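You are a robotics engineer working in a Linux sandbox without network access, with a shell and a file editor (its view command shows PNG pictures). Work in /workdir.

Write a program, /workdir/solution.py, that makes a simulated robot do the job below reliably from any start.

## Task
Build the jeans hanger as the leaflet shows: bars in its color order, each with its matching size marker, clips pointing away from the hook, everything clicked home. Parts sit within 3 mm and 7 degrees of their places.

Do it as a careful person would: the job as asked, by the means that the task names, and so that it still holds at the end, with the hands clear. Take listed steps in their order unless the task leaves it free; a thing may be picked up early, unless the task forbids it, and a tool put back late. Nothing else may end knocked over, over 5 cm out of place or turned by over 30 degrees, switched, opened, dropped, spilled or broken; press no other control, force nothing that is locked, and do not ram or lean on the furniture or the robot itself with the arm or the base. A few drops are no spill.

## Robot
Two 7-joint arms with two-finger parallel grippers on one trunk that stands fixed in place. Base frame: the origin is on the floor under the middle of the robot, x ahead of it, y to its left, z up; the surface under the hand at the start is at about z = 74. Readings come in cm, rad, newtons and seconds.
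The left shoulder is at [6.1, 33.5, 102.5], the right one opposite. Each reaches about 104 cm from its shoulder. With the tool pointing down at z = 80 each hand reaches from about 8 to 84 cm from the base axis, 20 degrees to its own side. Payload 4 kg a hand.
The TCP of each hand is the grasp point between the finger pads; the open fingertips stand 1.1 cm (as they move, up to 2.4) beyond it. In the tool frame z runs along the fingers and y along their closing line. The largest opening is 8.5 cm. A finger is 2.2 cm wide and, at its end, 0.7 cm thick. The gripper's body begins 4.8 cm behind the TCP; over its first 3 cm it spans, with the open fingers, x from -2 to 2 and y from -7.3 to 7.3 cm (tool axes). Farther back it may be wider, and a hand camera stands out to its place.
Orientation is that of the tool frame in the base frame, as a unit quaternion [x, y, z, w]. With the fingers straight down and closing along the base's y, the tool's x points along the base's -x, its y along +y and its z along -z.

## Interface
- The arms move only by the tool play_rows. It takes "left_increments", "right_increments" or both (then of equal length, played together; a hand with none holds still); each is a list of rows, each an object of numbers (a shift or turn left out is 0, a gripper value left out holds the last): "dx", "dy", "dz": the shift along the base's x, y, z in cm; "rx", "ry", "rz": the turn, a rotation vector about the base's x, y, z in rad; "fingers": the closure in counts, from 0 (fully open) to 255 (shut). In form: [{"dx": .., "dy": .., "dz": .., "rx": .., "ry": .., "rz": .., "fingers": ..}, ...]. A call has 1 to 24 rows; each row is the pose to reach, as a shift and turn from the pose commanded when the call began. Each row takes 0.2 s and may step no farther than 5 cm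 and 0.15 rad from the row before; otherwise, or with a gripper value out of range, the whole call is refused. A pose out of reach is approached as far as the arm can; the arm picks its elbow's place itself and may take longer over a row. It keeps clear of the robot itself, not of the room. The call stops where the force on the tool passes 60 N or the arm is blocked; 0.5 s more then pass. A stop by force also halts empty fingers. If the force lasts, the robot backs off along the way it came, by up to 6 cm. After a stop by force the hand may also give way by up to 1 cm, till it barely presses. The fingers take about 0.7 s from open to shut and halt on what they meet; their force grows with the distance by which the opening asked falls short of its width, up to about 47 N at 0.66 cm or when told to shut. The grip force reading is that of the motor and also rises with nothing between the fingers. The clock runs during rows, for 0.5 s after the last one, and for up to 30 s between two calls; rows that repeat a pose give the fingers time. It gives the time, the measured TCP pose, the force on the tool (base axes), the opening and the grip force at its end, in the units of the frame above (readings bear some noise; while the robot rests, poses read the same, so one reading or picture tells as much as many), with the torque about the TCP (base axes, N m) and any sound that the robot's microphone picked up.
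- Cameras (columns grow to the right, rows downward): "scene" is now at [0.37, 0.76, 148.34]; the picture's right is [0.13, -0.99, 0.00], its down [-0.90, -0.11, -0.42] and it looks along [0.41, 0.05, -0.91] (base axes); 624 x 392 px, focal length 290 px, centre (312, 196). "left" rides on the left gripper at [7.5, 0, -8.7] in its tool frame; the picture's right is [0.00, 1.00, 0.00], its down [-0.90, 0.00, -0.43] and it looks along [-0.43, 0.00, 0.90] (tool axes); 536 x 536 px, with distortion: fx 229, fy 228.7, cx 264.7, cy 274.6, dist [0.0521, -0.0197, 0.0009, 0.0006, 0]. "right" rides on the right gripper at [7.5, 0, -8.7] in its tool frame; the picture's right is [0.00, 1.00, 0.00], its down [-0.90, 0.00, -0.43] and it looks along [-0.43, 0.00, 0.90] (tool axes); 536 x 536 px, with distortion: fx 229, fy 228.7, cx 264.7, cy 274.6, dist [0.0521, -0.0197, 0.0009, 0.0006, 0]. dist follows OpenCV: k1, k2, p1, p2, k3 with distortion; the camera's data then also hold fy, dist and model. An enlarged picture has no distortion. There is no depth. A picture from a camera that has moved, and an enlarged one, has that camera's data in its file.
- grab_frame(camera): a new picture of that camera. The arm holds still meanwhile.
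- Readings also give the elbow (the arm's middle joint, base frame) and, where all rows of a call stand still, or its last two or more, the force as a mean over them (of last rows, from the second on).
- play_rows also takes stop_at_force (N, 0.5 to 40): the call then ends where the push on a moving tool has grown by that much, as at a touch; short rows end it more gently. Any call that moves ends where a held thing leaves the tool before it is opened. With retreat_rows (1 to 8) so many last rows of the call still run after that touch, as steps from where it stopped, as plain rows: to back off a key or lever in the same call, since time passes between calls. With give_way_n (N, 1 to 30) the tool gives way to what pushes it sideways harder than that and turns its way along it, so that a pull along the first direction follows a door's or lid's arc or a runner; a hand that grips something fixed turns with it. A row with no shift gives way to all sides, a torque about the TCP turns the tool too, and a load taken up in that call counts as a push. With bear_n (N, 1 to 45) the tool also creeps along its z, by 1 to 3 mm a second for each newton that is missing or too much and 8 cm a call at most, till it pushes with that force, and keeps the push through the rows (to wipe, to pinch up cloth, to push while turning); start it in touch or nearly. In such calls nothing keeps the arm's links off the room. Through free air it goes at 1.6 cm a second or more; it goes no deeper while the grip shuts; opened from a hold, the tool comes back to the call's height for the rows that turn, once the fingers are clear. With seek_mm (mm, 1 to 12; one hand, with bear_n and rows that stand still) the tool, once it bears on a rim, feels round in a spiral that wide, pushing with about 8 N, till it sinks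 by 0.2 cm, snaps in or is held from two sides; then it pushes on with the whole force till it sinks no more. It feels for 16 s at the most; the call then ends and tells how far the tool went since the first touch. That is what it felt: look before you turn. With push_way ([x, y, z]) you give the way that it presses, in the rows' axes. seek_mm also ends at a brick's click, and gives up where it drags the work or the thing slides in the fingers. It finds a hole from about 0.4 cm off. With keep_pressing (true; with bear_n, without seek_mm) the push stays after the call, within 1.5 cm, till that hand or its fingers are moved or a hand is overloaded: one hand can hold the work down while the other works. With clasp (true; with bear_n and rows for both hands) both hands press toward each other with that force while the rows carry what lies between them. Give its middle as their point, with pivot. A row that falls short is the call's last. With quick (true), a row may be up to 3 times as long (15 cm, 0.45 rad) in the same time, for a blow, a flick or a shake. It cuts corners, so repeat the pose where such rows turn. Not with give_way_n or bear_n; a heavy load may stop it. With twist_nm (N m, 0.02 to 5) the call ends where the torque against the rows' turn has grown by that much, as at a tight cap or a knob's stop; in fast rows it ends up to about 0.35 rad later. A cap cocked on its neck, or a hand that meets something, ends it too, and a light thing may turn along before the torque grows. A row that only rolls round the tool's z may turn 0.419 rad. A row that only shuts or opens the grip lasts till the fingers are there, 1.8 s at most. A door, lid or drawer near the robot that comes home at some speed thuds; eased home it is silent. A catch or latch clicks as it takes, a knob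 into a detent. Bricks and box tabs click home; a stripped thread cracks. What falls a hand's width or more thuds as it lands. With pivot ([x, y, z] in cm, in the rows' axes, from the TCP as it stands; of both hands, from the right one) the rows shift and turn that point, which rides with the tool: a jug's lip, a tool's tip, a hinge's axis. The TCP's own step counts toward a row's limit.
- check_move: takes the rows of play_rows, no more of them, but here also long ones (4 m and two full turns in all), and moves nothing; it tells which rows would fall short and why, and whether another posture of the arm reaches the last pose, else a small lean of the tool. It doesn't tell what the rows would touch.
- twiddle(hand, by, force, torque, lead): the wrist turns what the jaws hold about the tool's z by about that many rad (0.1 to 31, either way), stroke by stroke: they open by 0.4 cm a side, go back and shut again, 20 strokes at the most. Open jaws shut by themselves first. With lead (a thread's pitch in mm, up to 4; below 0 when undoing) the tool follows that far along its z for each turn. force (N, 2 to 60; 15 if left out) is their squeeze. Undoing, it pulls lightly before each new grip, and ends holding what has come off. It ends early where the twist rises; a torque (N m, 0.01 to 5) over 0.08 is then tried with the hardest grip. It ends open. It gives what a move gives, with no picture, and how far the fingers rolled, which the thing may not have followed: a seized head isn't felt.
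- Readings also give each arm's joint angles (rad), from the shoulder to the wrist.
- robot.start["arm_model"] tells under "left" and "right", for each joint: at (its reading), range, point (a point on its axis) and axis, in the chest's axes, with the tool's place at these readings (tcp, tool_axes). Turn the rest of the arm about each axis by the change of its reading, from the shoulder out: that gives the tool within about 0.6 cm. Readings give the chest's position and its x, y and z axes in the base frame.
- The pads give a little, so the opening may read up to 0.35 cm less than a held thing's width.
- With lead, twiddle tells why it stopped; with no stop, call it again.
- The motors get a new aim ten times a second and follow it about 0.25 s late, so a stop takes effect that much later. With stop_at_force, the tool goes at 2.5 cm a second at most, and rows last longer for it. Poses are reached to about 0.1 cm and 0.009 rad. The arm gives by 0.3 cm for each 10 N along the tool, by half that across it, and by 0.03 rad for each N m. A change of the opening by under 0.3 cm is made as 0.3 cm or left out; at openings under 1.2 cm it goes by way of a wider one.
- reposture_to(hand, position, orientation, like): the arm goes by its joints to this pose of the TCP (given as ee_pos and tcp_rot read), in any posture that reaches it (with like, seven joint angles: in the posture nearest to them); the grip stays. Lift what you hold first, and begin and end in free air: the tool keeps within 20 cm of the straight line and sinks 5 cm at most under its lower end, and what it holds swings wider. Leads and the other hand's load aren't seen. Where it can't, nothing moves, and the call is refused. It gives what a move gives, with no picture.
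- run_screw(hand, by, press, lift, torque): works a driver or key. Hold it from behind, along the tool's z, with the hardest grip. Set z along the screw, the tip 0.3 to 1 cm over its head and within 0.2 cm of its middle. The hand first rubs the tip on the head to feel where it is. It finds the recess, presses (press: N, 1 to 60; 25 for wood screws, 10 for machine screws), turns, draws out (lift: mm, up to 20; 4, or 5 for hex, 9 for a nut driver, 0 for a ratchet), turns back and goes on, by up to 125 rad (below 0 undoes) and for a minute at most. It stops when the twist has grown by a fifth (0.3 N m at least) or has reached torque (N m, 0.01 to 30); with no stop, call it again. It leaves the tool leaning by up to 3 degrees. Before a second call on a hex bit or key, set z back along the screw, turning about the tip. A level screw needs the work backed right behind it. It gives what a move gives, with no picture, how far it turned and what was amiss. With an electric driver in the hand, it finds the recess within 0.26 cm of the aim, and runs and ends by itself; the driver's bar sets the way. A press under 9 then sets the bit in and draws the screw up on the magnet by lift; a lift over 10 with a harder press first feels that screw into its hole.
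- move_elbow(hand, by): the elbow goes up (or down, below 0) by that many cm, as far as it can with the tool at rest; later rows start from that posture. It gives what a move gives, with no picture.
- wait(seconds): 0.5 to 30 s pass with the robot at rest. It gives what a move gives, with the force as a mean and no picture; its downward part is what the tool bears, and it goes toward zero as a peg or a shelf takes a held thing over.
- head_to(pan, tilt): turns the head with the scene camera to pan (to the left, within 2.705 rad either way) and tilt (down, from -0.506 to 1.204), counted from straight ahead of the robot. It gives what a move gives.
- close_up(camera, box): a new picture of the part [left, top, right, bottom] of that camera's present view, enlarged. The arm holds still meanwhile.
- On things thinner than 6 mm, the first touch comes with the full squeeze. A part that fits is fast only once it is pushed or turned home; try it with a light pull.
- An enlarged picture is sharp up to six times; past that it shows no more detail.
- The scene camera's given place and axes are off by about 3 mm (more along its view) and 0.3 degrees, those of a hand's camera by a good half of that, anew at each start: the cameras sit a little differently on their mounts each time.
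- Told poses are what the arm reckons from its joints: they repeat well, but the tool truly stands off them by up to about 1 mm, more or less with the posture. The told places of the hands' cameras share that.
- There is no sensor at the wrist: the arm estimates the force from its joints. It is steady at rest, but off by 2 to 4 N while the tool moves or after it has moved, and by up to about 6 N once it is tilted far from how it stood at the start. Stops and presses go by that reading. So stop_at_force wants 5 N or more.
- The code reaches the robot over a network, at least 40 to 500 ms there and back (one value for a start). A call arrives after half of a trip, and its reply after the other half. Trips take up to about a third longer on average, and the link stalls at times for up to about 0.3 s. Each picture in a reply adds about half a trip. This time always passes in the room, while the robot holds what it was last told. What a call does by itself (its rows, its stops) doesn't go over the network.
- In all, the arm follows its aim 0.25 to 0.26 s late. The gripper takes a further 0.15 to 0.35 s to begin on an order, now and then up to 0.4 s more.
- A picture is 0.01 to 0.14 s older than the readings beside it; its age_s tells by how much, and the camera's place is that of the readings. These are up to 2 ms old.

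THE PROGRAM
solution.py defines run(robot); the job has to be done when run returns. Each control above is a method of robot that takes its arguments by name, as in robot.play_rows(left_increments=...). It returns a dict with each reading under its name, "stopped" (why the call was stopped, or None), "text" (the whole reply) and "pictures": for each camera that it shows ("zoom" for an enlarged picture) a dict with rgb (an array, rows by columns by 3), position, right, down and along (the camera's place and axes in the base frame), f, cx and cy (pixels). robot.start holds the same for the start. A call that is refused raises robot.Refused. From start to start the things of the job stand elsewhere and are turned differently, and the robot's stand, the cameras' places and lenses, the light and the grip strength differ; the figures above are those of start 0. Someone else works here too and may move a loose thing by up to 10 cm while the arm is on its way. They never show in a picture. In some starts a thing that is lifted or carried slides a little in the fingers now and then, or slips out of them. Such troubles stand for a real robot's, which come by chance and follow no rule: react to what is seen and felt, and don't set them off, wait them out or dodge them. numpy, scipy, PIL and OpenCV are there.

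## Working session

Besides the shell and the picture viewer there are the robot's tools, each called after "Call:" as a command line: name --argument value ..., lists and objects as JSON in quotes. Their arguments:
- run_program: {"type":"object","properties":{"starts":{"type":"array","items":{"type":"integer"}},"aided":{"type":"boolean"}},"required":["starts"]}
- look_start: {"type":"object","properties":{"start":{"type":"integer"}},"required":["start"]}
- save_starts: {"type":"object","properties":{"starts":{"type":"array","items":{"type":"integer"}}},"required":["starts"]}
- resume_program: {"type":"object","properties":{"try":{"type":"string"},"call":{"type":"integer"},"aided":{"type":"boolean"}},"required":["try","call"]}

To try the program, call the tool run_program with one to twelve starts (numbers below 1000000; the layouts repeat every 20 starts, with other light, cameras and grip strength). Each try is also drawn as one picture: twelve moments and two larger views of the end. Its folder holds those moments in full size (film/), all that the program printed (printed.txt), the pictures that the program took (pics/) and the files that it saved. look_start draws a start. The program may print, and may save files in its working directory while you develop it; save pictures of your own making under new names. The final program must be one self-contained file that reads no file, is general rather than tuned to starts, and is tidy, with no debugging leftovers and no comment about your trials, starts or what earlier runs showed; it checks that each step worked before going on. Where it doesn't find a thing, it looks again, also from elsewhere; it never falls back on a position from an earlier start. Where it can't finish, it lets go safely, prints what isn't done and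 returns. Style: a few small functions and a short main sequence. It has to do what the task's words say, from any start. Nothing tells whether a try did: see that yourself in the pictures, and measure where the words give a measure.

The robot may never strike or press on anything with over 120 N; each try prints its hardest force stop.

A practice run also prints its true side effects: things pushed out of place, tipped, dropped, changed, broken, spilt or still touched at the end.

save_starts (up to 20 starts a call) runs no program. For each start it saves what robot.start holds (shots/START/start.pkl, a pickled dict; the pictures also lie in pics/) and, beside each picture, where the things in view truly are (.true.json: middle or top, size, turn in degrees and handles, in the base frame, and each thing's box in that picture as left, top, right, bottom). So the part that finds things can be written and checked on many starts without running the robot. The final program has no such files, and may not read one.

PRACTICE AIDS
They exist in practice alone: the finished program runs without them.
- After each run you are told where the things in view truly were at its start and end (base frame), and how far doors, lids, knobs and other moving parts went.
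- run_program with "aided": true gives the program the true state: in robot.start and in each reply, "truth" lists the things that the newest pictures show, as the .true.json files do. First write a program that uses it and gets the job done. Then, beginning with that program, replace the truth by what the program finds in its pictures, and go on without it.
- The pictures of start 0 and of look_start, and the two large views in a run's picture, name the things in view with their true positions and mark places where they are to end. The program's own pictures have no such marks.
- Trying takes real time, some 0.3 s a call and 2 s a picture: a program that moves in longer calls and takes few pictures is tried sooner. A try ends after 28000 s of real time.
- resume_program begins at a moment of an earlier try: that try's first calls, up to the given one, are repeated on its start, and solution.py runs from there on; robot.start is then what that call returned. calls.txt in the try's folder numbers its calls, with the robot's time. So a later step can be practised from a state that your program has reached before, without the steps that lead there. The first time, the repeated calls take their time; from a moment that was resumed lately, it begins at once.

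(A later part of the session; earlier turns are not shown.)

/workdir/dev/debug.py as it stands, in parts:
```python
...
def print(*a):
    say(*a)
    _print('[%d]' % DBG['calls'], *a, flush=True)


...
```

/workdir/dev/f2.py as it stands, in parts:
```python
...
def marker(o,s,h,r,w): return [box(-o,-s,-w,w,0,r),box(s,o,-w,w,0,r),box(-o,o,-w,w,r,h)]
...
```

View /tmp/m.png

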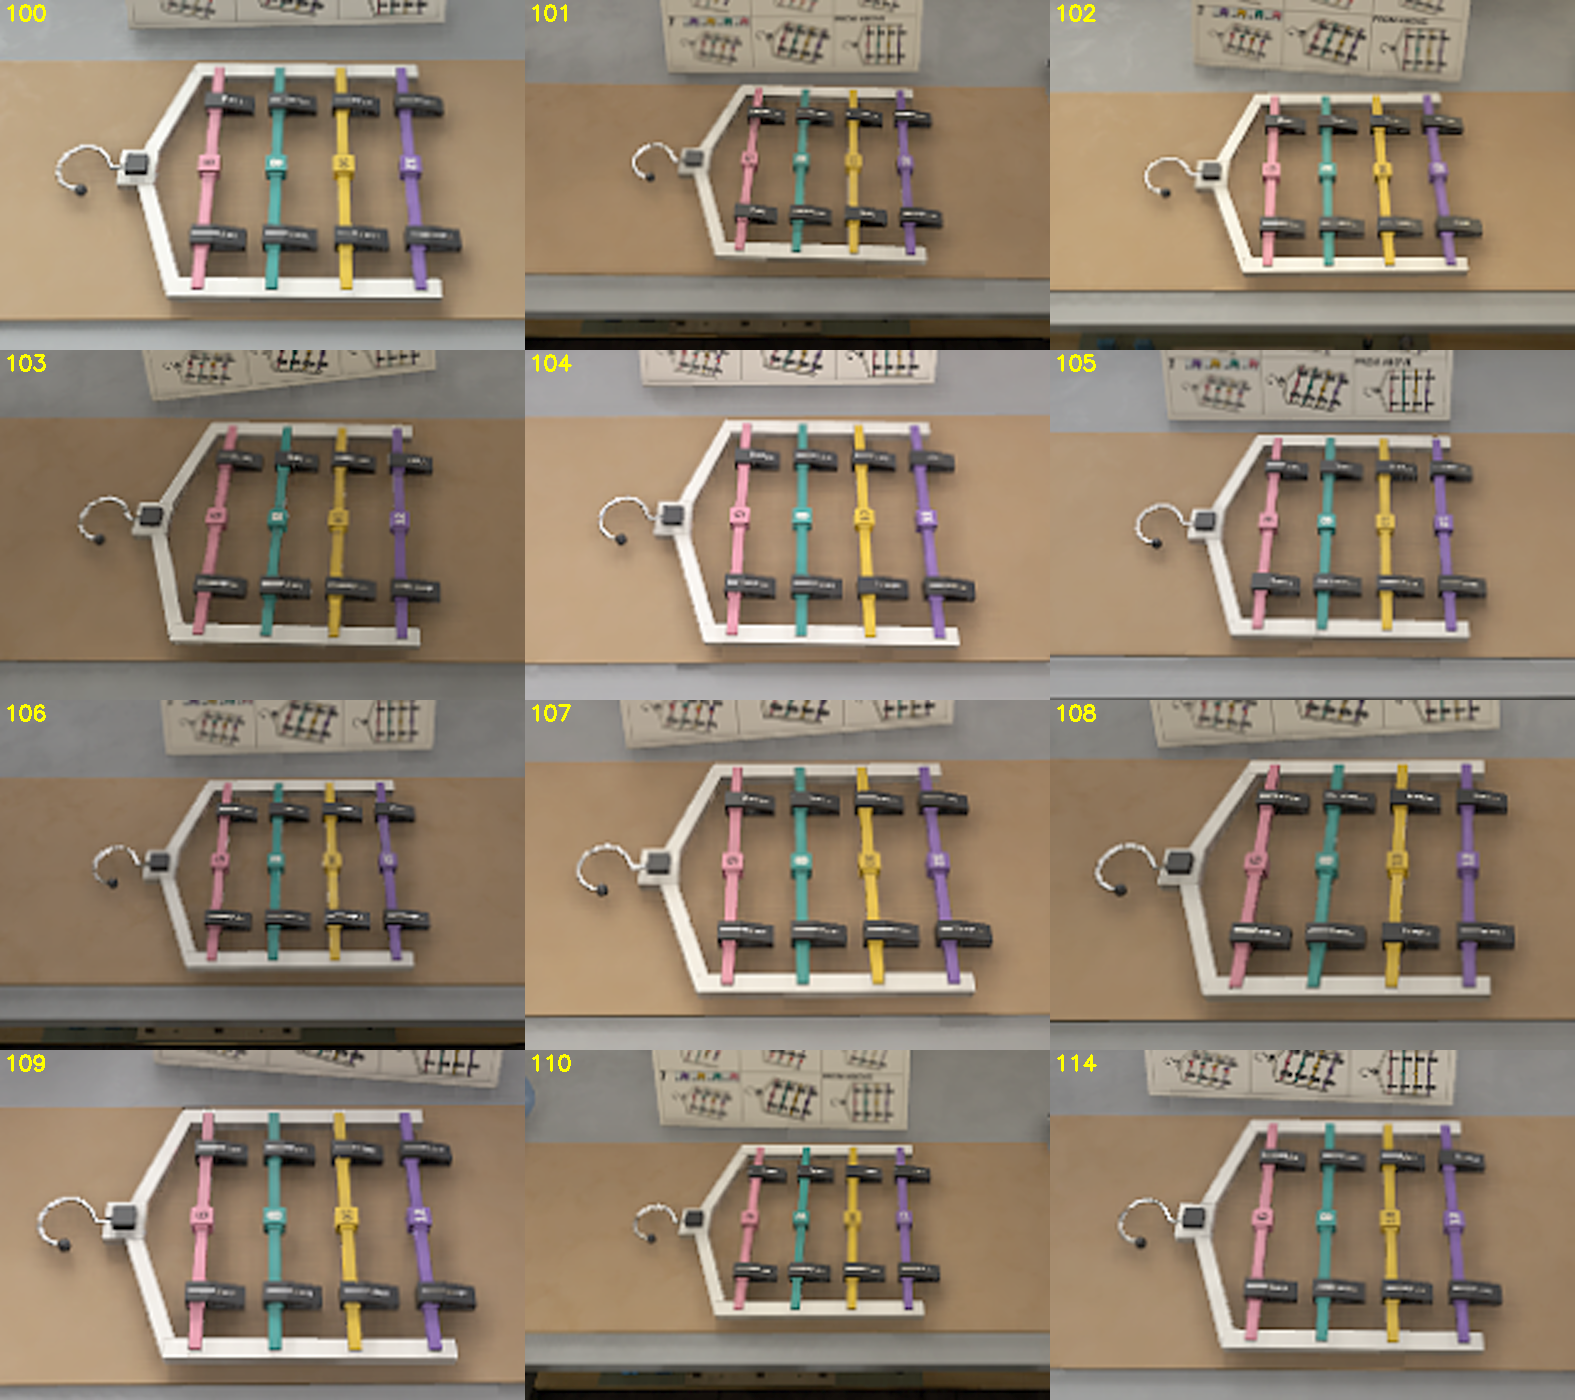

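```bash
cd /workdir && cat > dev/measure.py <<'EOF'
"""End poses as the tool reported them: x y z turn of frame, hook, 4 bars, 8 clips, pink and teal marker."""
import sys, numpy as np
bars=[7.15,-0.35,-7.85,-15.35]
for line in open(sys.argv[1]):
    name,rest=line.split(':'); P=np.array([[float(v) for v in p.split()] for p in rest.split(';')])
    best=None
    for yaw in P[0,3]+np.arange(-0.5,0.51,0.05):
        a=np.radians(yaw+90); R=np.array([[np.cos(a),-np.sin(a)],[np.sin(a),np.cos(a)]])
        L=np.c_[(P[1:,:2]-P[0,:2])@R,P[1:,2]]
        seats=np.array([(s*8.45,b-1.7,76.2) for s in(1,-1) for b in bars])
        pick=np.linalg.norm(L[5:13,None]-seats,axis=2).argmin(1)
        want=np.vstack([[(-0.15,19.35,76.2)],[(0,b,76.1) for b in bars],seats[pick],[(0,b,76.1) for b in bars[:2]]])
        e=np.linalg.norm(L-want,axis=1)
        if best is None or (e**2).sum()<best[0]: best=((e**2).sum(),e,len(set(pick)))
    d=P[1:,3]-P[0,3]; two=np.r_[0,[1]*4,[0]*8,1,1]>0
    d=np.where(two,(d+90)%180-90,(d+180)%360-180)
    print(name,'worst mm %.1f'%(10*best[1].max()),'worst deg',np.abs(d).max(),'clip seats filled',best[2])
EOF
cat > dev/ends_029.txt <<'EOF'
100: 45.1 3.9 75.4 -90;45.1 23.3 76.2 -90;45.2 11.1 76.1 -90;45.1 3.6 76.1 -90;45.1 -3.9 76.1 -90;45.0 -11.4 76.1 -90;36.6 2.0 76.2 -91;36.5 -5.5 76.2 -90;53.6 9.3 76.2 -91;53.6 1.8 76.2 -90;36.6 9.5 76.2 -90;36.5 -13.0 76.2 -91;53.5 -5.7 76.2 -91;53.5 -13.2 76.2 -90;45.2 11.1 76.1 -90;45.1 3.6 76.1 90
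101: 50.7 4.1 75.4 -91;51.1 23.4 76.2 -91;50.9 11.2 76.1 -91;50.7 3.7 76.1 -91;50.5 -3.8 76.1 -91;50.4 -11.3 76.1 -91;41.8 -12.8 76.2 -91;42.4 9.7 76.2 -91;59.4 9.3 76.2 -91;59.2 1.8 76.2 -91;42.2 2.2 76.2 -92;42.0 -5.3 76.2 -91;59.0 -5.7 76.2 -92;58.8 -13.2 76.2 -91;50.9 11.2 76.1 89;50.7 3.7 76.1 -92
102: 55.2 -1.0 75.4 -90;55.0 18.4 76.2 -89;55.2 6.2 76.1 -90;55.2 -1.3 76.1 90;55.3 -8.8 76.1 -90;55.3 -16.3 76.1 -90;46.8 -18.1 76.2 -90;46.8 -10.6 76.2 -89;46.7 4.4 76.2 -90;63.8 -10.5 76.2 -90;63.7 4.5 76.2 -90;63.7 -3.0 76.2 -90;46.7 -3.1 76.2 -90;63.8 -18.0 76.2 -90;55.2 6.2 76.1 -90;55.2 -1.3 76.1 -90
103: 40.0 9.4 75.4 -92;40.5 28.7 76.2 -92;40.2 16.6 76.1 -92;40.0 9.1 76.1 -92;39.8 1.6 76.1 -92;39.6 -5.9 76.1 -92;48.5 7.1 76.2 -92;31.7 15.1 76.2 -92;31.3 0.1 76.2 -92;31.5 7.6 76.2 -91;48.7 14.6 76.2 -92;31.1 -7.4 76.2 -92;48.0 -7.9 76.2 -93;48.2 -0.4 76.2 -92;40.2 16.6 76.1 -92;40.0 9.1 76.1 88
104: 39.9 -1.0 75.4 -91;40.1 18.3 76.2 -91;40.1 6.2 76.1 -91;39.9 -1.3 76.1 -91;39.8 -8.8 76.1 89;39.6 -16.3 76.1 -91;31.1 -17.9 76.2 -91;31.4 -2.9 76.2 -91;31.2 -10.4 76.2 -91;48.5 4.3 76.2 -91;48.1 -18.2 76.2 -91;31.5 4.6 76.2 -91;48.2 -10.7 76.2 -91;48.4 -3.2 76.2 -91;40.1 6.2 76.1 89;39.9 -1.3 76.1 -91
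105: 45.6 3.9 75.4 -91;45.8 23.2 76.2 -91;45.7 11.0 76.1 -91;45.6 3.5 76.1 -91;45.5 -4.0 76.1 -91;45.4 -11.5 76.1 -91;54.2 9.2 76.2 -91;53.9 -5.8 76.2 -91;36.8 -13.1 76.2 -91;37.0 -5.6 76.2 -91;37.2 9.4 76.2 -91;54.1 1.7 76.2 -91;53.8 -13.3 76.2 -91;37.1 1.9 76.2 -91;45.7 11.0 76.1 89;45.6 3.5 76.1 90
106: 50.0 4.2 75.4 -90;49.8 23.5 76.2 -90;50.0 11.3 76.1 -90;50.0 3.8 76.1 -90;50.0 -3.7 76.1 -90;50.0 -11.2 76.1 -90;58.5 2.2 76.2 -90;41.5 -12.9 76.2 -90;41.5 2.1 76.2 -90;58.5 -5.3 76.2 -90;41.5 -5.4 76.2 -90;41.5 9.6 76.2 -90;58.5 -12.8 76.2 -90;58.5 9.7 76.2 -90;50.0 11.3 76.1 -90;50.0 3.8 76.1 -90
107: 50.1 -0.8 75.4 -90;49.9 18.6 76.2 -90;50.1 6.4 76.1 -90;50.1 -1.1 76.1 -90;50.1 -8.6 76.1 -90;50.1 -16.1 76.1 -90;41.6 -17.8 76.2 -90;58.6 4.7 76.2 -90;41.6 -2.8 76.2 -90;41.6 -10.3 76.2 -90;41.6 4.7 76.2 -90;58.6 -10.3 76.2 -90;58.6 -2.8 76.2 -90;58.6 -17.8 76.2 -90;50.1 6.4 76.1 90;50.1 -1.1 76.1 -91
108: 50.2 14.2 75.4 -90;50.0 33.5 76.2 -90;50.2 21.3 76.1 -90;50.2 13.8 76.1 -90;50.2 6.3 76.1 -90;50.2 -1.2 76.1 -90;58.7 4.6 76.2 -90;58.7 19.6 76.2 -90;41.7 4.6 76.2 -90;41.7 -2.9 76.2 -90;58.7 12.1 76.2 -90;41.7 12.1 76.2 -90;41.7 19.6 76.2 -90;58.7 -2.9 76.2 -90;50.2 21.3 76.1 -90;50.2 13.8 76.1 -90
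109: 45.2 -0.8 75.4 -90;45.2 18.6 76.2 -90;45.3 6.4 76.1 -90;45.2 -1.1 76.1 -90;45.2 -8.6 76.1 -90;45.1 -16.1 76.1 -90;53.7 -2.9 76.2 -91;36.7 -10.3 76.2 -90;36.7 4.7 76.2 -91;53.7 4.6 76.2 -91;53.6 -10.3 76.2 -91;36.6 -17.8 76.2 -91;36.7 -2.8 76.2 -91;53.6 -17.9 76.2 -90;45.3 6.4 76.1 -90;45.2 -1.1 76.1 -90
110: 50.1 9.0 75.4 -90;49.9 28.3 76.2 -90;50.1 16.1 76.1 -90;50.1 8.6 76.1 -90;50.1 1.1 76.1 -90;50.1 -6.4 76.1 -90;58.6 -8.1 76.2 -90;58.6 14.4 76.2 -90;41.6 -0.6 76.2 -90;58.6 6.9 76.2 -90;41.6 -8.1 76.2 -90;41.6 6.9 76.2 -90;41.6 14.4 76.2 -90;58.6 -0.6 76.2 -90;50.1 16.1 76.1 90;50.1 8.6 76.1 -90
114: 40.0 4.2 75.4 -90;40.0 23.6 76.2 -90;40.1 11.4 76.1 90;40.0 3.9 76.1 -90;40.0 -3.6 76.1 -90;39.9 -11.1 76.1 -90;31.4 -12.8 76.2 -91;48.4 -5.4 76.2 -91;31.4 -5.3 76.2 -91;48.5 9.6 76.2 -91;48.4 -12.9 76.2 -90;31.5 2.2 76.2 -90;31.5 9.7 76.2 -90;48.5 2.1 76.2 -91;40.1 11.4 76.1 -90;40.0 3.9 76.1 90
EOF
python3 dev/measure.py dev/ends_029.txt
```

```text
100 worst mm 1.3 worst deg 1.0 clip seats filled 8
101 worst mm 1.3 worst deg 1.0 clip seats filled 8
102 worst mm 1.0 worst deg 1.0 clip seats filled 8
103 worst mm 1.1 worst deg 1.0 clip seats filled 8
104 worst mm 0.9 worst deg 0.0 clip seats filled 8
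105 worst mm 1.2 worst deg 1.0 clip seats filled 8
106 worst mm 0.9 worst deg 0.0 clip seats filled 8
107 worst mm 0.9 worst deg 1.0 clip seats filled 8
108 worst mm 0.8 worst deg 0.0 clip seats filled 8
109 worst mm 1.0 worst deg 1.0 clip seats filled 8
110 worst mm 0.8 worst deg 0.0 clip seats filled 8
114 worst mm 0.9 worst deg 1.0 clip seats filled 8
```

Call:
run_program --starts '[111,112,113,115,116,117,118,119,4203,51708,730014,902345]'

```text
start 111: the program ran to its end; ended at 1108 s after 676 calls; force stops 0; side effects: none; picture: runs/030_start111/film.png
truly, at the start (base frame, cm): hanger frame middle [50.1, 9.3, 75.4], turned -90.0 degrees; hanger hook middle [56.4, 32.3, 75.7], turned 172.0 degrees; pink hanger bar middle [45.4, 44.9, 75.3], turned -88.0 degrees; teal hanger bar middle [50.1, 53.5, 75.3], turned -90.0 degrees; yellow hanger bar middle [50.1, 40.0, 75.3], turned -90.0 degrees; purple hanger bar middle [50.1, 49.0, 75.3], turned -90.0 degrees; hanger clip middle [39.4, -17.5, 75.6], turned 61.0 degrees; hanger clip middle [49.5, -12.6, 75.6], turned -39.0 degrees; hanger clip middle [56.3, -16.4, 75.8], turned -87.0 degrees; hanger clip middle [75.0, -21.9, 75.0], turned 101.0 degrees; hanger clip middle [40.1, -24.3, 75.6], turned -179.0 degrees; hanger clip middle [49.6, -30.9, 75.6], turned -57.0 degrees; hanger clip middle [60.3, -28.7, 75.6], turned -113.0 degrees; hanger clip middle [67.4, -30.2, 75.5], turned -10.0 degrees; pink size marker middle [32.3, 6.9, 75.4], turned 164.0 degrees; teal size marker middle [47.9, -23.8, 75.7], turned -130.0 degrees
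truly, at the end (base frame, cm): hanger frame middle [49.8, 9.1, 75.4], turned -91.0 degrees; hanger hook middle [49.9, 28.5, 76.2], turned -91.0 degrees; pink hanger bar middle [49.9, 16.3, 76.1], turned -91.0 degrees; teal hanger bar middle [49.8, 8.8, 76.1], turned -91.0 degrees; yellow hanger bar middle [49.8, 1.3, 76.1], turned -91.0 degrees; purple hanger bar middle [49.7, -6.2, 76.1], turned -91.0 degrees; hanger clip middle [41.3, 7.2, 76.2], turned -90.0 degrees; hanger clip middle [41.2, -7.8, 76.2], turned -90.0 degrees; hanger clip middle [41.4, 14.7, 76.2], turned -90.0 degrees; hanger clip middle [58.2, -0.5, 76.2], turned -91.0 degrees; hanger clip middle [41.2, -0.3, 76.2], turned -91.0 degrees; hanger clip middle [58.3, 7.0, 76.2], turned -91.0 degrees; hanger clip middle [58.4, 14.5, 76.2], turned -91.0 degrees; hanger clip middle [58.2, -8.0, 76.2], turned -91.0 degrees; pink size marker middle [49.9, 16.3, 76.1], turned 90.0 degrees; teal size marker middle [49.8, 8.8, 76.1], turned -90.0 degrees
The hanger is built.

start 112: the program ran to its end; ended at 1039 s after 653 calls; force stops 0; side effects: none; picture: runs/030_start112/film.png
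truly, at the start (base frame, cm): hanger frame middle [45.1, 9.4, 75.4], turned -90.0 degrees; hanger hook middle [34.4, 31.1, 75.7], turned -90.0 degrees; pink hanger bar middle [45.1, 44.5, 75.3], turned -90.0 degrees; teal hanger bar middle [45.1, 53.5, 75.3], turned -90.0 degrees; yellow hanger bar middle [45.1, 40.0, 75.3], turned -90.0 degrees; purple hanger bar middle [45.1, 49.0, 75.3], turned -90.0 degrees; hanger clip middle [34.3, -22.5, 75.6], turned -37.0 degrees; hanger clip middle [40.6, -16.8, 75.6], turned -11.0 degrees; hanger clip middle [52.9, -17.5, 75.6], turned 107.0 degrees; hanger clip middle [60.9, -14.5, 75.6], turned -51.0 degrees; hanger clip middle [38.5, -30.5, 75.6], turned -154.0 degrees; hanger clip middle [45.0, -25.4, 75.8], turned -87.0 degrees; hanger clip middle [52.0, -27.9, 75.6], turned 77.0 degrees; hanger clip middle [59.3, -25.9, 75.6], turned 179.0 degrees; pink size marker middle [34.8, -16.0, 75.7], turned -110.0 degrees; teal size marker middle [27.3, -23.5, 75.4], turned 5.0 degrees
truly, at the end (base frame, cm): hanger frame middle [45.0, 8.9, 75.4], turned -90.0 degrees; hanger hook middle [45.0, 28.2, 76.2], turned -90.0 degrees; pink hanger bar middle [45.1, 16.1, 76.1], turned -90.0 degrees; teal hanger bar middle [45.0, 8.6, 76.1], turned -90.0 degrees; yellow hanger bar middle [45.0, 1.1, 76.1], turned -90.0 degrees; purple hanger bar middle [44.9, -6.4, 76.1], turned -90.0 degrees; hanger clip middle [36.4, -8.1, 76.2], turned -91.0 degrees; hanger clip middle [53.4, -0.7, 76.2], turned -90.0 degrees; hanger clip middle [36.5, 6.9, 76.2], turned -91.0 degrees; hanger clip middle [53.5, 6.8, 76.2], turned -91.0 degrees; hanger clip middle [53.6, 14.3, 76.2], turned -90.0 degrees; hanger clip middle [36.6,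 14.4, 76.2], turned -90.0 degrees; hanger clip middle [53.4, -8.2, 76.2], turned -90.0 degrees; hanger clip middle [36.4, -0.6, 76.2], turned -91.0 degrees; pink size marker middle [45.1, 16.1, 76.1], turned -90.0 degrees; teal size marker middle [45.0, 8.6, 76.1], turned 90.0 degrees
The hanger is built.

start 113: the program ran to its end; ended at 1421 s after 723 calls; force stops 0; side effects: none; picture: runs/030_start113/film.png
truly, at the start (base frame, cm): hanger frame middle [40.1, -0.6, 75.4], turned -90.0 degrees; hanger hook middle [29.5, 21.1, 75.7], turned -90.0 degrees; pink hanger bar middle [40.1, 34.5, 75.3], turned -90.0 degrees; teal hanger bar middle [40.1, 43.5, 75.3], turned -90.0 degrees; yellow hanger bar middle [40.1, 30.0, 75.3], turned -90.0 degrees; purple hanger bar middle [40.1, 39.0, 75.3], turned -90.0 degrees; hanger clip middle [31.9, -27.0, 75.6], turned -49.0 degrees; hanger clip middle [38.3, -25.9, 75.6], turned -61.0 degrees; hanger clip middle [46.7, -22.8, 75.6], turned -96.0 degrees; hanger clip middle [67.3, -32.2, 75.0], turned 149.0 degrees; hanger clip middle [33.4, -35.4, 75.8], turned -98.0 degrees; hanger clip middle [37.2, -33.6, 75.6], turned -95.0 degrees; hanger clip middle [45.7, -37.0, 75.6], turned -39.0 degrees; hanger clip middle [52.3, -35.4, 75.8], turned -98.0 degrees; pink size marker middle [23.0, -28.0, 75.4], turned 135.0 degrees; teal size marker middle [23.0, -38.4, 75.5], turned 56.0 degrees
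truly, at the end (base frame, cm): hanger frame middle [39.8, -0.9, 75.4], turned -91.0 degrees; hanger hook middle [39.9, 18.4, 76.2], turned -91.0 degrees; pink hanger bar middle [39.9, 6.3, 76.1], turned -91.0 degrees; teal hanger bar middle [39.8, -1.2, 76.1], turned -91.0 degrees; yellow hanger bar middle [39.7, -8.7, 76.1], turned -91.0 degrees; purple hanger bar middle [39.7, -16.2, 76.1], turned -91.0 degrees; hanger clip middle [48.3, -3.0, 76.2], turned -90.0 degrees; hanger clip middle [31.2, -17.9, 76.2], turned -90.0 degrees; hanger clip middle [48.4, 4.5, 76.2], turned -91.0 degrees; hanger clip middle [48.2, -10.5, 76.2], turned -91.0 degrees; hanger clip middle [31.3, -2.9, 76.2], turned -90.0 degrees; hanger clip middle [48.2, -18.0, 76.2], turned -91.0 degrees; hanger clip middle [31.2, -10.4, 76.2], turned -90.0 degrees; hanger clip middle [31.4, 4.6, 76.2], turned -91.0 degrees; pink size marker middle [39.9, 6.3, 76.1], turned -91.0 degrees; teal size marker middle [39.8, -1.2, 76.1], turned 89.0 degrees
The hanger is built.

start 115: the program ran to its end; ended at 997 s after 664 calls; force stops 0; side effects: none; picture: runs/030_start115/film.png
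truly, at the start (base frame, cm): hanger frame middle [50.1, -0.6, 75.4], turned -90.0 degrees; hanger hook middle [39.5, 21.1, 75.7], turned -90.0 degrees; pink hanger bar middle [54.5, 33.9, 75.3], turned -92.0 degrees; teal hanger bar middle [50.1, 43.5, 75.3], turned -90.0 degrees; yellow hanger bar middle [50.1, 30.0, 75.3], turned -90.0 degrees; purple hanger bar middle [50.1, 39.0, 75.3], turned -90.0 degrees; hanger clip middle [43.8, -26.4, 75.8], turned -84.0 degrees; hanger clip middle [49.7, -26.4, 75.8], turned -98.0 degrees; hanger clip middle [56.3, -26.4, 75.8], turned -87.0 degrees; hanger clip middle [74.8, -26.9, 75.0], turned -171.0 degrees; hanger clip middle [60.6, -41.5, 75.5], turned 179.0 degrees; hanger clip middle [50.0, -35.4, 75.8], turned -87.0 degrees; hanger clip middle [45.8, -38.9, 75.6], turned 82.0 degrees; hanger clip middle [62.8, -34.2, 75.6], turned 149.0 degrees; pink size marker middle [37.1, -28.8, 75.7], turned -90.0 degrees; teal size marker middle [54.1, -42.7, 75.0], turned 0.0 degrees
truly, at the end (base frame, cm): hanger frame middle [50.2, -1.3, 75.4], turned -90.0 degrees; hanger hook middle [49.9, 18.1, 76.2], turned -90.0 degrees; pink hanger bar middle [50.1, 5.9, 76.1], turned -90.0 degrees; teal hanger bar middle [50.2, -1.6, 76.1], turned -90.0 degrees; yellow hanger bar middle [50.2, -9.1, 76.1], turned -90.0 degrees; purple hanger bar middle [50.3, -16.6, 76.1], turned -90.0 degrees; hanger clip middle [41.7, 4.1, 76.2], turned -90.0 degrees; hanger clip middle [41.8, -18.4, 76.2], turned -90.0 degrees; hanger clip middle [41.7, -3.4, 76.2], turned -90.0 degrees; hanger clip middle [58.7, -10.8, 76.2], turned -90.0 degrees; hanger clip middle [58.8, -18.3, 76.2], turned -90.0 degrees; hanger clip middle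 [41.7, -10.9, 76.2], turned -90.0 degrees; hanger clip middle [58.7, 4.2, 76.2], turned -90.0 degrees; hanger clip middle [58.7, -3.3, 76.2], turned -90.0 degrees; pink size marker middle [50.1, 5.9, 76.1], turned -89.0 degrees; teal size marker middle [50.2, -1.6, 76.1], turned 90.0 degrees
Looking again: the black clip isn't where it was.
The hanger is built.

start 116: the program ran to its end; ended at 1079 s after 607 calls; force stops 0; side effects: none; picture: runs/030_start116/film.png
truly, at the start (base frame, cm): hanger frame middle [55.1, 9.4, 75.4], turned -90.0 degrees; hanger hook middle [44.4, 31.1, 75.7], turned -90.0 degrees; pink hanger bar middle [58.3, 45.3, 75.3], turned -91.0 degrees; teal hanger bar middle [55.1, 53.5, 75.3], turned -90.0 degrees; yellow hanger bar middle [55.1, 40.0, 75.3], turned -90.0 degrees; purple hanger bar middle [55.1, 49.0, 75.3], turned -90.0 degrees; hanger clip middle [48.8, -16.4, 75.8], turned -84.0 degrees; hanger clip middle [54.8, -17.5, 75.6], turned 8.0 degrees; hanger clip middle [62.4, -13.9, 75.6], turned 157.0 degrees; hanger clip middle [40.9, -12.8, 75.6], turned -55.0 degrees; hanger clip middle [67.0, -29.9, 75.6], turned -74.0 degrees; hanger clip middle [55.0, -25.4, 75.8], turned -87.0 degrees; hanger clip middle [47.9, -30.1, 75.6], turned -179.0 degrees; hanger clip middle [67.6, -23.6, 75.6], turned 25.0 degrees; pink size marker middle [47.8, -22.5, 75.7], turned 144.0 degrees; teal size marker middle [40.3, -32.0, 75.4], turned -48.0 degrees
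truly, at the end (base frame, cm): hanger frame middle [54.9, 9.2, 75.4], turned -90.0 degrees; hanger hook middle [54.8, 28.5, 76.2], turned -90.0 degrees; pink hanger bar middle [54.9, 16.3, 76.1], turned -90.0 degrees; teal hanger bar middle [54.9, 8.8, 76.1], turned -90.0 degrees; yellow hanger bar middle [54.9, 1.3, 76.1], turned -90.0 degrees; purple hanger bar middle [54.9, -6.2, 76.1], turned -90.0 degrees; hanger clip middle [46.4, 7.1, 76.2], turned -90.0 degrees; hanger clip middle [46.4, -0.4, 76.2], turned -90.0 degrees; hanger clip middle [46.4, -7.9, 76.2], turned -90.0 degrees; hanger clip middle [63.4, 7.2, 76.2], turned -90.0 degrees; hanger clip middle [63.5, -7.8, 76.2], turned -90.0 degrees; hanger clip middle [46.4, 14.6, 76.2], turned -90.0 degrees; hanger clip middle [63.4, 14.6, 76.2], turned -90.0 degrees; hanger clip middle [63.4, -0.3, 76.2], turned -90.0 degrees; pink size marker middle [54.9, 16.3, 76.1], turned 90.0 degrees; teal size marker middle [54.9, 8.8, 76.1], turned -90.0 degrees
Looking again: the black clip isn't where it was.
The hanger is built.

start 117: the program ran to its end; ended at 1104 s after 626 calls; force stops 0; side effects: none; picture: runs/030_start117/film.png
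truly, at the start (base frame, cm): hanger frame middle [50.1, -0.6, 75.4], turned -90.0 degrees; hanger hook middle [39.5, 21.1, 75.7], turned -90.0 degrees; pink hanger bar middle [48.3, 34.7, 75.3], turned 92.0 degrees; teal hanger bar middle [50.1, 43.5, 75.3], turned -90.0 degrees; yellow hanger bar middle [50.1, 30.0, 75.3], turned -90.0 degrees; purple hanger bar middle [50.1, 39.0, 75.3], turned -90.0 degrees; hanger clip middle [32.4, -14.1, 75.3], turned -82.0 degrees; hanger clip middle [50.9, -26.3, 75.6], turned 75.0 degrees; hanger clip middle [56.3, -26.4, 75.8], turned -87.0 degrees; hanger clip middle [62.6, -24.4, 75.6], turned -54.0 degrees; hanger clip middle [43.4, -35.4, 75.8], turned -98.0 degrees; hanger clip middle [50.0, -35.4, 75.8], turned -87.0 degrees; hanger clip middle [56.4, -35.4, 75.8], turned -84.0 degrees; hanger clip middle [61.7, -42.1, 75.4], turned -54.0 degrees; pink size marker middle [32.2, -30.3, 75.4], turned 168.0 degrees; teal size marker middle [37.6, -41.5, 75.6], turned 47.0 degrees
truly, at the end (base frame, cm): hanger frame middle [49.9, -1.0, 75.4], turned -90.0 degrees; hanger hook middle [49.9, 18.4, 76.2], turned -90.0 degrees; pink hanger bar middle [50.0, 6.2, 76.1], turned 90.0 degrees; teal hanger bar middle [49.9, -1.3, 76.1], turned -90.0 degrees; yellow hanger bar middle [49.9, -8.8, 76.1], turned -90.0 degrees; purple hanger bar middle [49.9, -16.3, 76.1], turned -90.0 degrees; hanger clip middle [58.4, -10.5, 76.2], turned -90.0 degrees; hanger clip middle [58.5, 4.5, 76.2], turned -91.0 degrees; hanger clip middle [41.5, 4.5, 76.2], turned -90.0 degrees; hanger clip middle [58.4, -3.0, 76.2], turned -90.0 degrees; hanger clip middle [41.4, -3.0, 76.2], turned -90.0 degrees; hanger clip middle [41.4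, -10.5, 76.2], turned -90.0 degrees; hanger clip middle [41.4, -18.0, 76.2], turned -90.0 degrees; hanger clip middle [58.4, -18.0, 76.2], turned -90.0 degrees; pink size marker middle [50.0, 6.2, 76.1], turned -90.0 degrees; teal size marker middle [49.9, -1.3, 76.1], turned 90.0 degrees
The hanger is built.

start 118: the program ran to its end; ended at 1327 s after 846 calls; force stops 0; side effects: none; picture: runs/030_start118/film.png
truly, at the start (base frame, cm): hanger frame middle [45.1, 9.3, 75.4], turned -90.0 degrees; hanger hook middle [34.5, 31.1, 75.7], turned -90.0 degrees; pink hanger bar middle [45.1, 44.5, 75.3], turned -90.0 degrees; teal hanger bar middle [45.1, 53.5, 75.3], turned -90.0 degrees; yellow hanger bar middle [45.1, 40.0, 75.3], turned -90.0 degrees; purple hanger bar middle [45.1, 49.0, 75.3], turned -90.0 degrees; hanger clip middle [38.8, -16.4, 75.8], turned -84.0 degrees; hanger clip middle [44.3, -12.2, 75.6], turned -38.0 degrees; hanger clip middle [51.3, -16.4, 75.8], turned -87.0 degrees; hanger clip middle [64.0, -14.7, 75.0], turned 90.0 degrees; hanger clip middle [35.1, -30.0, 75.6], turned 104.0 degrees; hanger clip middle [45.0, -25.4, 75.8], turned -87.0 degrees; hanger clip middle [54.6, -31.8, 75.5], turned 91.0 degrees; hanger clip middle [62.5, -30.0, 75.5], turned -170.0 degrees; pink size marker middle [32.0, -22.8, 75.7], turned 148.0 degrees; teal size marker middle [49.1, -32.3, 75.4], turned -21.0 degrees
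truly, at the end (base frame, cm): hanger frame middle [45.0, 9.0, 75.4], turned -90.0 degrees; hanger hook middle [45.0, 28.3, 76.2], turned -90.0 degrees; pink hanger bar middle [45.1, 16.1, 76.1], turned -90.0 degrees; teal hanger bar middle [45.0, 8.6, 76.1], turned 90.0 degrees; yellow hanger bar middle [45.0, 1.1, 76.1], turned 90.0 degrees; purple hanger bar middle [44.9, -6.4, 76.1], turned -90.0 degrees; hanger clip middle [36.6, 14.5, 76.2], turned -90.0 degrees; hanger clip middle [36.4, -8.0, 76.2], turned -90.0 degrees; hanger clip middle [36.4, -0.5, 76.2], turned -91.0 degrees; hanger clip middle [53.4, -8.1, 76.2], turned -90.0 degrees; hanger clip middle [53.6, 14.4, 76.2], turned -90.0 degrees; hanger clip middle [36.5, 7.0, 76.2], turned -91.0 degrees; hanger clip middle [53.5, -0.6, 76.2], turned -90.0 degrees; hanger clip middle [53.5, 6.9, 76.2], turned -90.0 degrees; pink size marker middle [45.1, 16.1, 76.1], turned 90.0 degrees; teal size marker middle [45.0, 8.6, 76.1], turned -90.0 degrees
Looking again: the teal bar slipped out of the fingers.
Looking again: the fingers met something beside the teal bar.
Looking again: the fingers missed the teal bar.
Looking again: the fingers missed the teal bar.
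Looking again: the yellow bar slipped out of the fingers.
The hanger is built.

start 119: the program ran to its end; ended at 993 s after 676 calls; force stops 0; side effects: none; picture: runs/030_start119/film.png
truly, at the start (base frame, cm): hanger frame middle [40.1, 9.4, 75.4], turned -90.0 degrees; hanger hook middle [29.4, 31.1, 75.7], turned -90.0 degrees; pink hanger bar middle [40.1, 44.5, 75.3], turned -90.0 degrees; teal hanger bar middle [40.1, 53.5, 75.3], turned -90.0 degrees; yellow hanger bar middle [40.1, 40.0, 75.3], turned -90.0 degrees; purple hanger bar middle [40.1, 49.0, 75.3], turned -90.0 degrees; hanger clip middle [32.1, -14.1, 75.6], turned -63.0 degrees; hanger clip middle [39.7, -16.4, 75.8], turned -98.0 degrees; hanger clip middle [44.8, -14.4, 75.6], turned 81.0 degrees; hanger clip middle [27.2, -14.0, 75.6], turned 79.0 degrees; hanger clip middle [34.8, -30.4, 75.6], turned 130.0 degrees; hanger clip middle [40.0, -25.4, 75.8], turned -87.0 degrees; hanger clip middle [45.3, -24.1, 75.6], turned -27.0 degrees; hanger clip middle [52.3, -25.4, 75.8], turned -98.0 degrees; pink size marker middle [32.2, -19.8, 75.7], turned 6.0 degrees; teal size marker middle [27.1, -28.4, 75.7], turned -90.0 degrees
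truly, at the end (base frame, cm): hanger frame middle [40.1, 9.3, 75.4], turned -90.0 degrees; hanger hook middle [39.9, 28.6, 76.2], turned -90.0 degrees; pink hanger bar middle [40.1, 16.4, 76.1], turned -90.0 degrees; teal hanger bar middle [40.1, 8.9, 76.1], turned -90.0 degrees; yellow hanger bar middle [40.1, 1.4, 76.1], turned -90.0 degrees; purple hanger bar middle [40.2, -6.1, 76.1], turned -90.0 degrees; hanger clip middle [48.7, -7.8, 76.2], turned -90.0 degrees; hanger clip middle [31.6, 14.7, 76.2], turned -90.0 degrees; hanger clip middle [31.7, -7.8, 76.2], turned -90.0 degrees; hanger clip middle [48.6, 14.7, 76.2], turned -90.0 degrees; hanger clip middle [48.6, -0.3, 76.2], turned -90.0 degrees; hanger clip middle [31.6, 7.2, 76.2], turned -90.0 degrees; hanger clip middle [48.6, 7.2, 76.2], turned -90.0 degrees; hanger clip middle [31.6, -0.3, 76.2], turned -90.0 degrees; pink size marker middle [40.1, 16.4, 76.1], turned -90.0 degrees; teal size marker middle [40.1, 8.9, 76.1], turned -90.0 degrees
The hanger is built.

start 4203: the program ran to its end; ended at 1194 s after 662 calls; force stops 0; side effects: none; picture: runs/030_start4203/film.png
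truly, at the start (base frame, cm): hanger frame middle [40.2, 9.2, 75.4], turned -91.0 degrees; hanger hook middle [29.9, 31.0, 75.7], turned -91.0 degrees; pink hanger bar middle [40.7, 44.3, 75.3], turned -91.0 degrees; teal hanger bar middle [40.8, 53.3, 75.3], turned -91.0 degrees; yellow hanger bar middle [40.6, 39.8, 75.3], turned -91.0 degrees; purple hanger bar middle [40.7, 48.8, 75.3], turned -91.0 degrees; hanger clip middle [32.2, -15.1, 75.6], turned -19.0 degrees; hanger clip middle [39.5, -16.5, 75.8], turned -99.0 degrees; hanger clip middle [45.5, -12.3, 75.6], turned 173.0 degrees; hanger clip middle [54.0, -19.8, 75.6], turned 166.0 degrees; hanger clip middle [28.3, -25.8, 75.6], turned -158.0 degrees; hanger clip middle [22.1, -26.5, 75.3], turned 93.0 degrees; hanger clip middle [46.4, -32.0, 75.5], turned 33.0 degrees; hanger clip middle [53.4, -28.0, 75.6], turned -63.0 degrees; pink size marker middle [26.1, -15.1, 75.7], turned -178.0 degrees; teal size marker middle [41.5, -24.0, 75.7], turned 151.0 degrees
truly, at the end (base frame, cm): hanger frame middle [40.3, 9.0, 75.4], turned -91.0 degrees; hanger hook middle [40.3, 28.3, 76.2], turned -90.0 degrees; pink hanger bar middle [40.3, 16.2, 76.1], turned -91.0 degrees; teal hanger bar middle [40.3, 8.7, 76.1], turned -90.0 degrees; yellow hanger bar middle [40.2, 1.2, 76.1], turned -91.0 degrees; purple hanger bar middle [40.1, -6.3, 76.1], turned -91.0 degrees; hanger clip middle [48.7, 6.9, 76.2], turned -91.0 degrees; hanger clip middle [31.8, 14.5, 76.2], turned -90.0 degrees; hanger clip middle [31.7, -0.5, 76.2], turned -91.0 degrees; hanger clip middle [31.7, 7.0, 76.2], turned -91.0 degrees; hanger clip middle [48.8, 14.4, 76.2], turned -91.0 degrees; hanger clip middle [31.6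, -8.0, 76.2], turned -91.0 degrees; hanger clip middle [48.7, -0.6, 76.2], turned -91.0 degrees; hanger clip middle [48.6, -8.1, 76.2], turned -91.0 degrees; pink size marker middle [40.3, 16.2, 76.1], turned -91.0 degrees; teal size marker middle [40.3, 8.7, 76.1], turned 90.0 degrees
The hanger is built.

start 51708: the program ran to its end; ended at 1074 s after 690 calls; force stops 0; side effects: none; picture: runs/030_start51708/film.png
truly, at the start (base frame, cm): hanger frame middle [50.1, 14.4, 75.4], turned -90.0 degrees; hanger hook middle [39.4, 36.1, 75.7], turned -90.0 degrees; pink hanger bar middle [50.1, 49.5, 75.3], turned -90.0 degrees; teal hanger bar middle [50.1, 58.5, 75.3], turned -90.0 degrees; yellow hanger bar middle [50.1, 45.0, 75.3], turned -90.0 degrees; purple hanger bar middle [50.1, 54.0, 75.3], turned -90.0 degrees; hanger clip middle [72.8, -12.6, 75.0], turned 121.0 degrees; hanger clip middle [49.7, -11.4, 75.8], turned -98.0 degrees; hanger clip middle [56.3, -11.4, 75.8], turned -87.0 degrees; hanger clip middle [62.7, -11.4, 75.8], turned -84.0 degrees; hanger clip middle [45.2, -22.4, 75.6], turned -65.0 degrees; hanger clip middle [50.0, -20.4, 75.8], turned -87.0 degrees; hanger clip middle [56.4, -20.4, 75.8], turned -84.0 degrees; hanger clip middle [68.0, -22.1, 75.4], turned -18.0 degrees; pink size marker middle [41.8, -8.5, 75.7], turned -77.0 degrees; teal size marker middle [39.0, -24.3, 75.7], turned -110.0 degrees
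truly, at the end (base frame, cm): hanger frame middle [50.2, 13.9, 75.4], turned -90.0 degrees; hanger hook middle [49.9, 33.3, 76.2], turned -90.0 degrees; pink hanger bar middle [50.1, 21.1, 76.1], turned -90.0 degrees; teal hanger bar middle [50.2, 13.6, 76.1], turned -90.0 degrees; yellow hanger bar middle [50.3, 6.1, 76.1], turned -90.0 degrees; purple hanger bar middle [50.3, -1.4, 76.1], turned -90.0 degrees; hanger clip middle [58.8, -3.0, 76.2], turned -90.0 degrees; hanger clip middle [41.7, 19.3, 76.2], turned -90.0 degrees; hanger clip middle [58.7, 19.5, 76.2], turned -90.0 degrees; hanger clip middle [41.8, -3.2, 76.2], turned -90.0 degrees; hanger clip middle [58.7, 12.0, 76.2], turned -90.0 degrees; hanger clip middle [41.8, 4.3, 76.2], turned -89.0 degrees; hanger clip middle [41.7, 11.8, 76.2], turned -89.0 degrees; hanger clip middle [58.8, 4.5, 76.2], turned -90.0 degrees; pink size marker middle [50.1, 21.1, 76.1], turned -89.0 degrees; teal size marker middle [50.2, 13.6, 76.1], turned -89.0 degrees
The hanger is built.

start 730014: the program ran to its end; ended at 1505 s after 879 calls; force stops 0; side effects: none; picture: runs/030_start730014/film.png
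truly, at the start (base frame, cm): hanger frame middle [40.1, 4.4, 75.4], turned -90.0 degrees; hanger hook middle [29.5, 26.1, 75.7], turned -90.0 degrees; pink hanger bar middle [37.3, 38.1, 75.3], turned 90.0 degrees; teal hanger bar middle [40.1, 48.5, 75.3], turned -90.0 degrees; yellow hanger bar middle [40.1, 35.0, 75.3], turned -90.0 degrees; purple hanger bar middle [40.1, 44.0, 75.3], turned -90.0 degrees; hanger clip middle [63.6, -20.7, 75.0], turned 43.0 degrees; hanger clip middle [36.9, -18.2, 75.6], turned -99.0 degrees; hanger clip middle [46.4, -24.1, 75.6], turned -147.0 degrees; hanger clip middle [54.4, -20.1, 75.6], turned -111.0 degrees; hanger clip middle [34.2, -28.2, 75.6], turned -146.0 degrees; hanger clip middle [42.2, -29.7, 75.6], turned 11.0 degrees; hanger clip middle [44.5, -35.7, 75.6], turned -1.0 degrees; hanger clip middle [56.2, -29.9, 75.6], turned -130.0 degrees; pink size marker middle [27.2, -16.7, 75.7], turned -76.0 degrees; teal size marker middle [35.8, -36.6, 75.4], turned 135.0 degrees
truly, at the end (base frame, cm): hanger frame middle [39.6, 4.1, 75.4], turned -91.0 degrees; hanger hook middle [39.7, 23.4, 76.2], turned -91.0 degrees; pink hanger bar middle [39.7, 11.2, 76.1], turned -91.0 degrees; teal hanger bar middle [39.6, 3.7, 76.1], turned -91.0 degrees; yellow hanger bar middle [39.5, -3.8, 76.1], turned -91.0 degrees; purple hanger bar middle [39.4, -11.3, 76.1], turned -91.0 degrees; hanger clip middle [30.9, -12.9, 76.2], turned -91.0 degrees; hanger clip middle [48.2, 9.4, 76.2], turned -91.0 degrees; hanger clip middle [31.2, 9.6, 76.2], turned -91.0 degrees; hanger clip middle [47.9, -13.1, 76.2], turned -91.0 degrees; hanger clip middle [48.0, -5.6, 76.2], turned -91.0 degrees; hanger clip middle [31.0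, -5.4, 76.2], turned -91.0 degrees; hanger clip middle [31.1, 2.1, 76.2], turned -91.0 degrees; hanger clip middle [48.1, 1.9, 76.2], turned -90.0 degrees; pink size marker middle [39.7, 11.2, 76.1], turned -91.0 degrees; teal size marker middle [39.6, 3.7, 76.1], turned 89.0 degrees
Looking again: the teal bar slipped out of the fingers.
Looking again: the black clip slipped out of the fingers.
Looking again: the right arm was stopped on its way.
The hanger is built.

start 902345: the program ran to its end; ended at 1131 s after 720 calls; force stops 0; side effects: none; picture: runs/030_start902345/film.png
truly, at the start (base frame, cm): hanger frame middle [45.5, 4.5, 75.4], turned -90.0 degrees; hanger hook middle [35.1, 26.3, 75.7], turned -90.0 degrees; pink hanger bar middle [45.8, 39.6, 75.3], turned -90.0 degrees; teal hanger bar middle [45.9, 48.6, 75.3], turned -90.0 degrees; yellow hanger bar middle [45.8, 35.1, 75.3], turned -90.0 degrees; purple hanger bar middle [45.8, 44.1, 75.3], turned -90.0 degrees; hanger clip middle [38.9, -19.5, 75.6], turned 25.0 degrees; hanger clip middle [47.0, -25.4, 75.6], turned -101.0 degrees; hanger clip middle [46.6, -18.7, 75.6], turned 14.0 degrees; hanger clip middle [58.9, -21.8, 75.6], turned 77.0 degrees; hanger clip middle [38.5, -30.2, 75.8], turned -98.0 degrees; hanger clip middle [45.3, -32.7, 75.6], turned -101.0 degrees; hanger clip middle [63.1, -31.7, 75.4], turned -74.0 degrees; hanger clip middle [57.4, -30.3, 75.8], turned -98.0 degrees; pink size marker middle [26.7, -22.5, 75.1], turned -9.0 degrees; teal size marker middle [27.7, -29.5, 75.4], turned 11.0 degrees
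truly, at the end (base frame, cm): hanger frame middle [45.0, 4.3, 75.4], turned -92.0 degrees; hanger hook middle [45.4, 23.6, 76.2], turned -92.0 degrees; pink hanger bar middle [45.2, 11.5, 76.1], turned -92.0 degrees; teal hanger bar middle [45.0, 4.0, 76.1], turned -92.0 degrees; yellow hanger bar middle [44.8, -3.5, 76.1], turned -92.0 degrees; purple hanger bar middle [44.6, -11.0, 76.1], turned -92.0 degrees; hanger clip middle [53.7, 9.5, 76.2], turned -92.0 degrees; hanger clip middle [53.2, -5.5, 76.2], turned -92.0 degrees; hanger clip middle [36.0, -12.5, 76.2], turned -92.0 degrees; hanger clip middle [36.2, -5.0, 76.2], turned -92.0 degrees; hanger clip middle [36.7, 10.0, 76.2], turned -92.0 degrees; hanger clip middle [53.5, 2.0, 76.2], turned -92.0 degrees; hanger clip middle [53.0, -13.0, 76.2], turned -92.0 degrees; hanger clip middle [36.5, 2.5, 76.2], turned -92.0 degrees; pink size marker middle [45.2, 11.5, 76.1], turned 88.0 degrees; teal size marker middle [45.0, 4.0, 76.1], turned 88.0 degrees
Looking again: the black clip isn't where it was.
The hanger is built.
```

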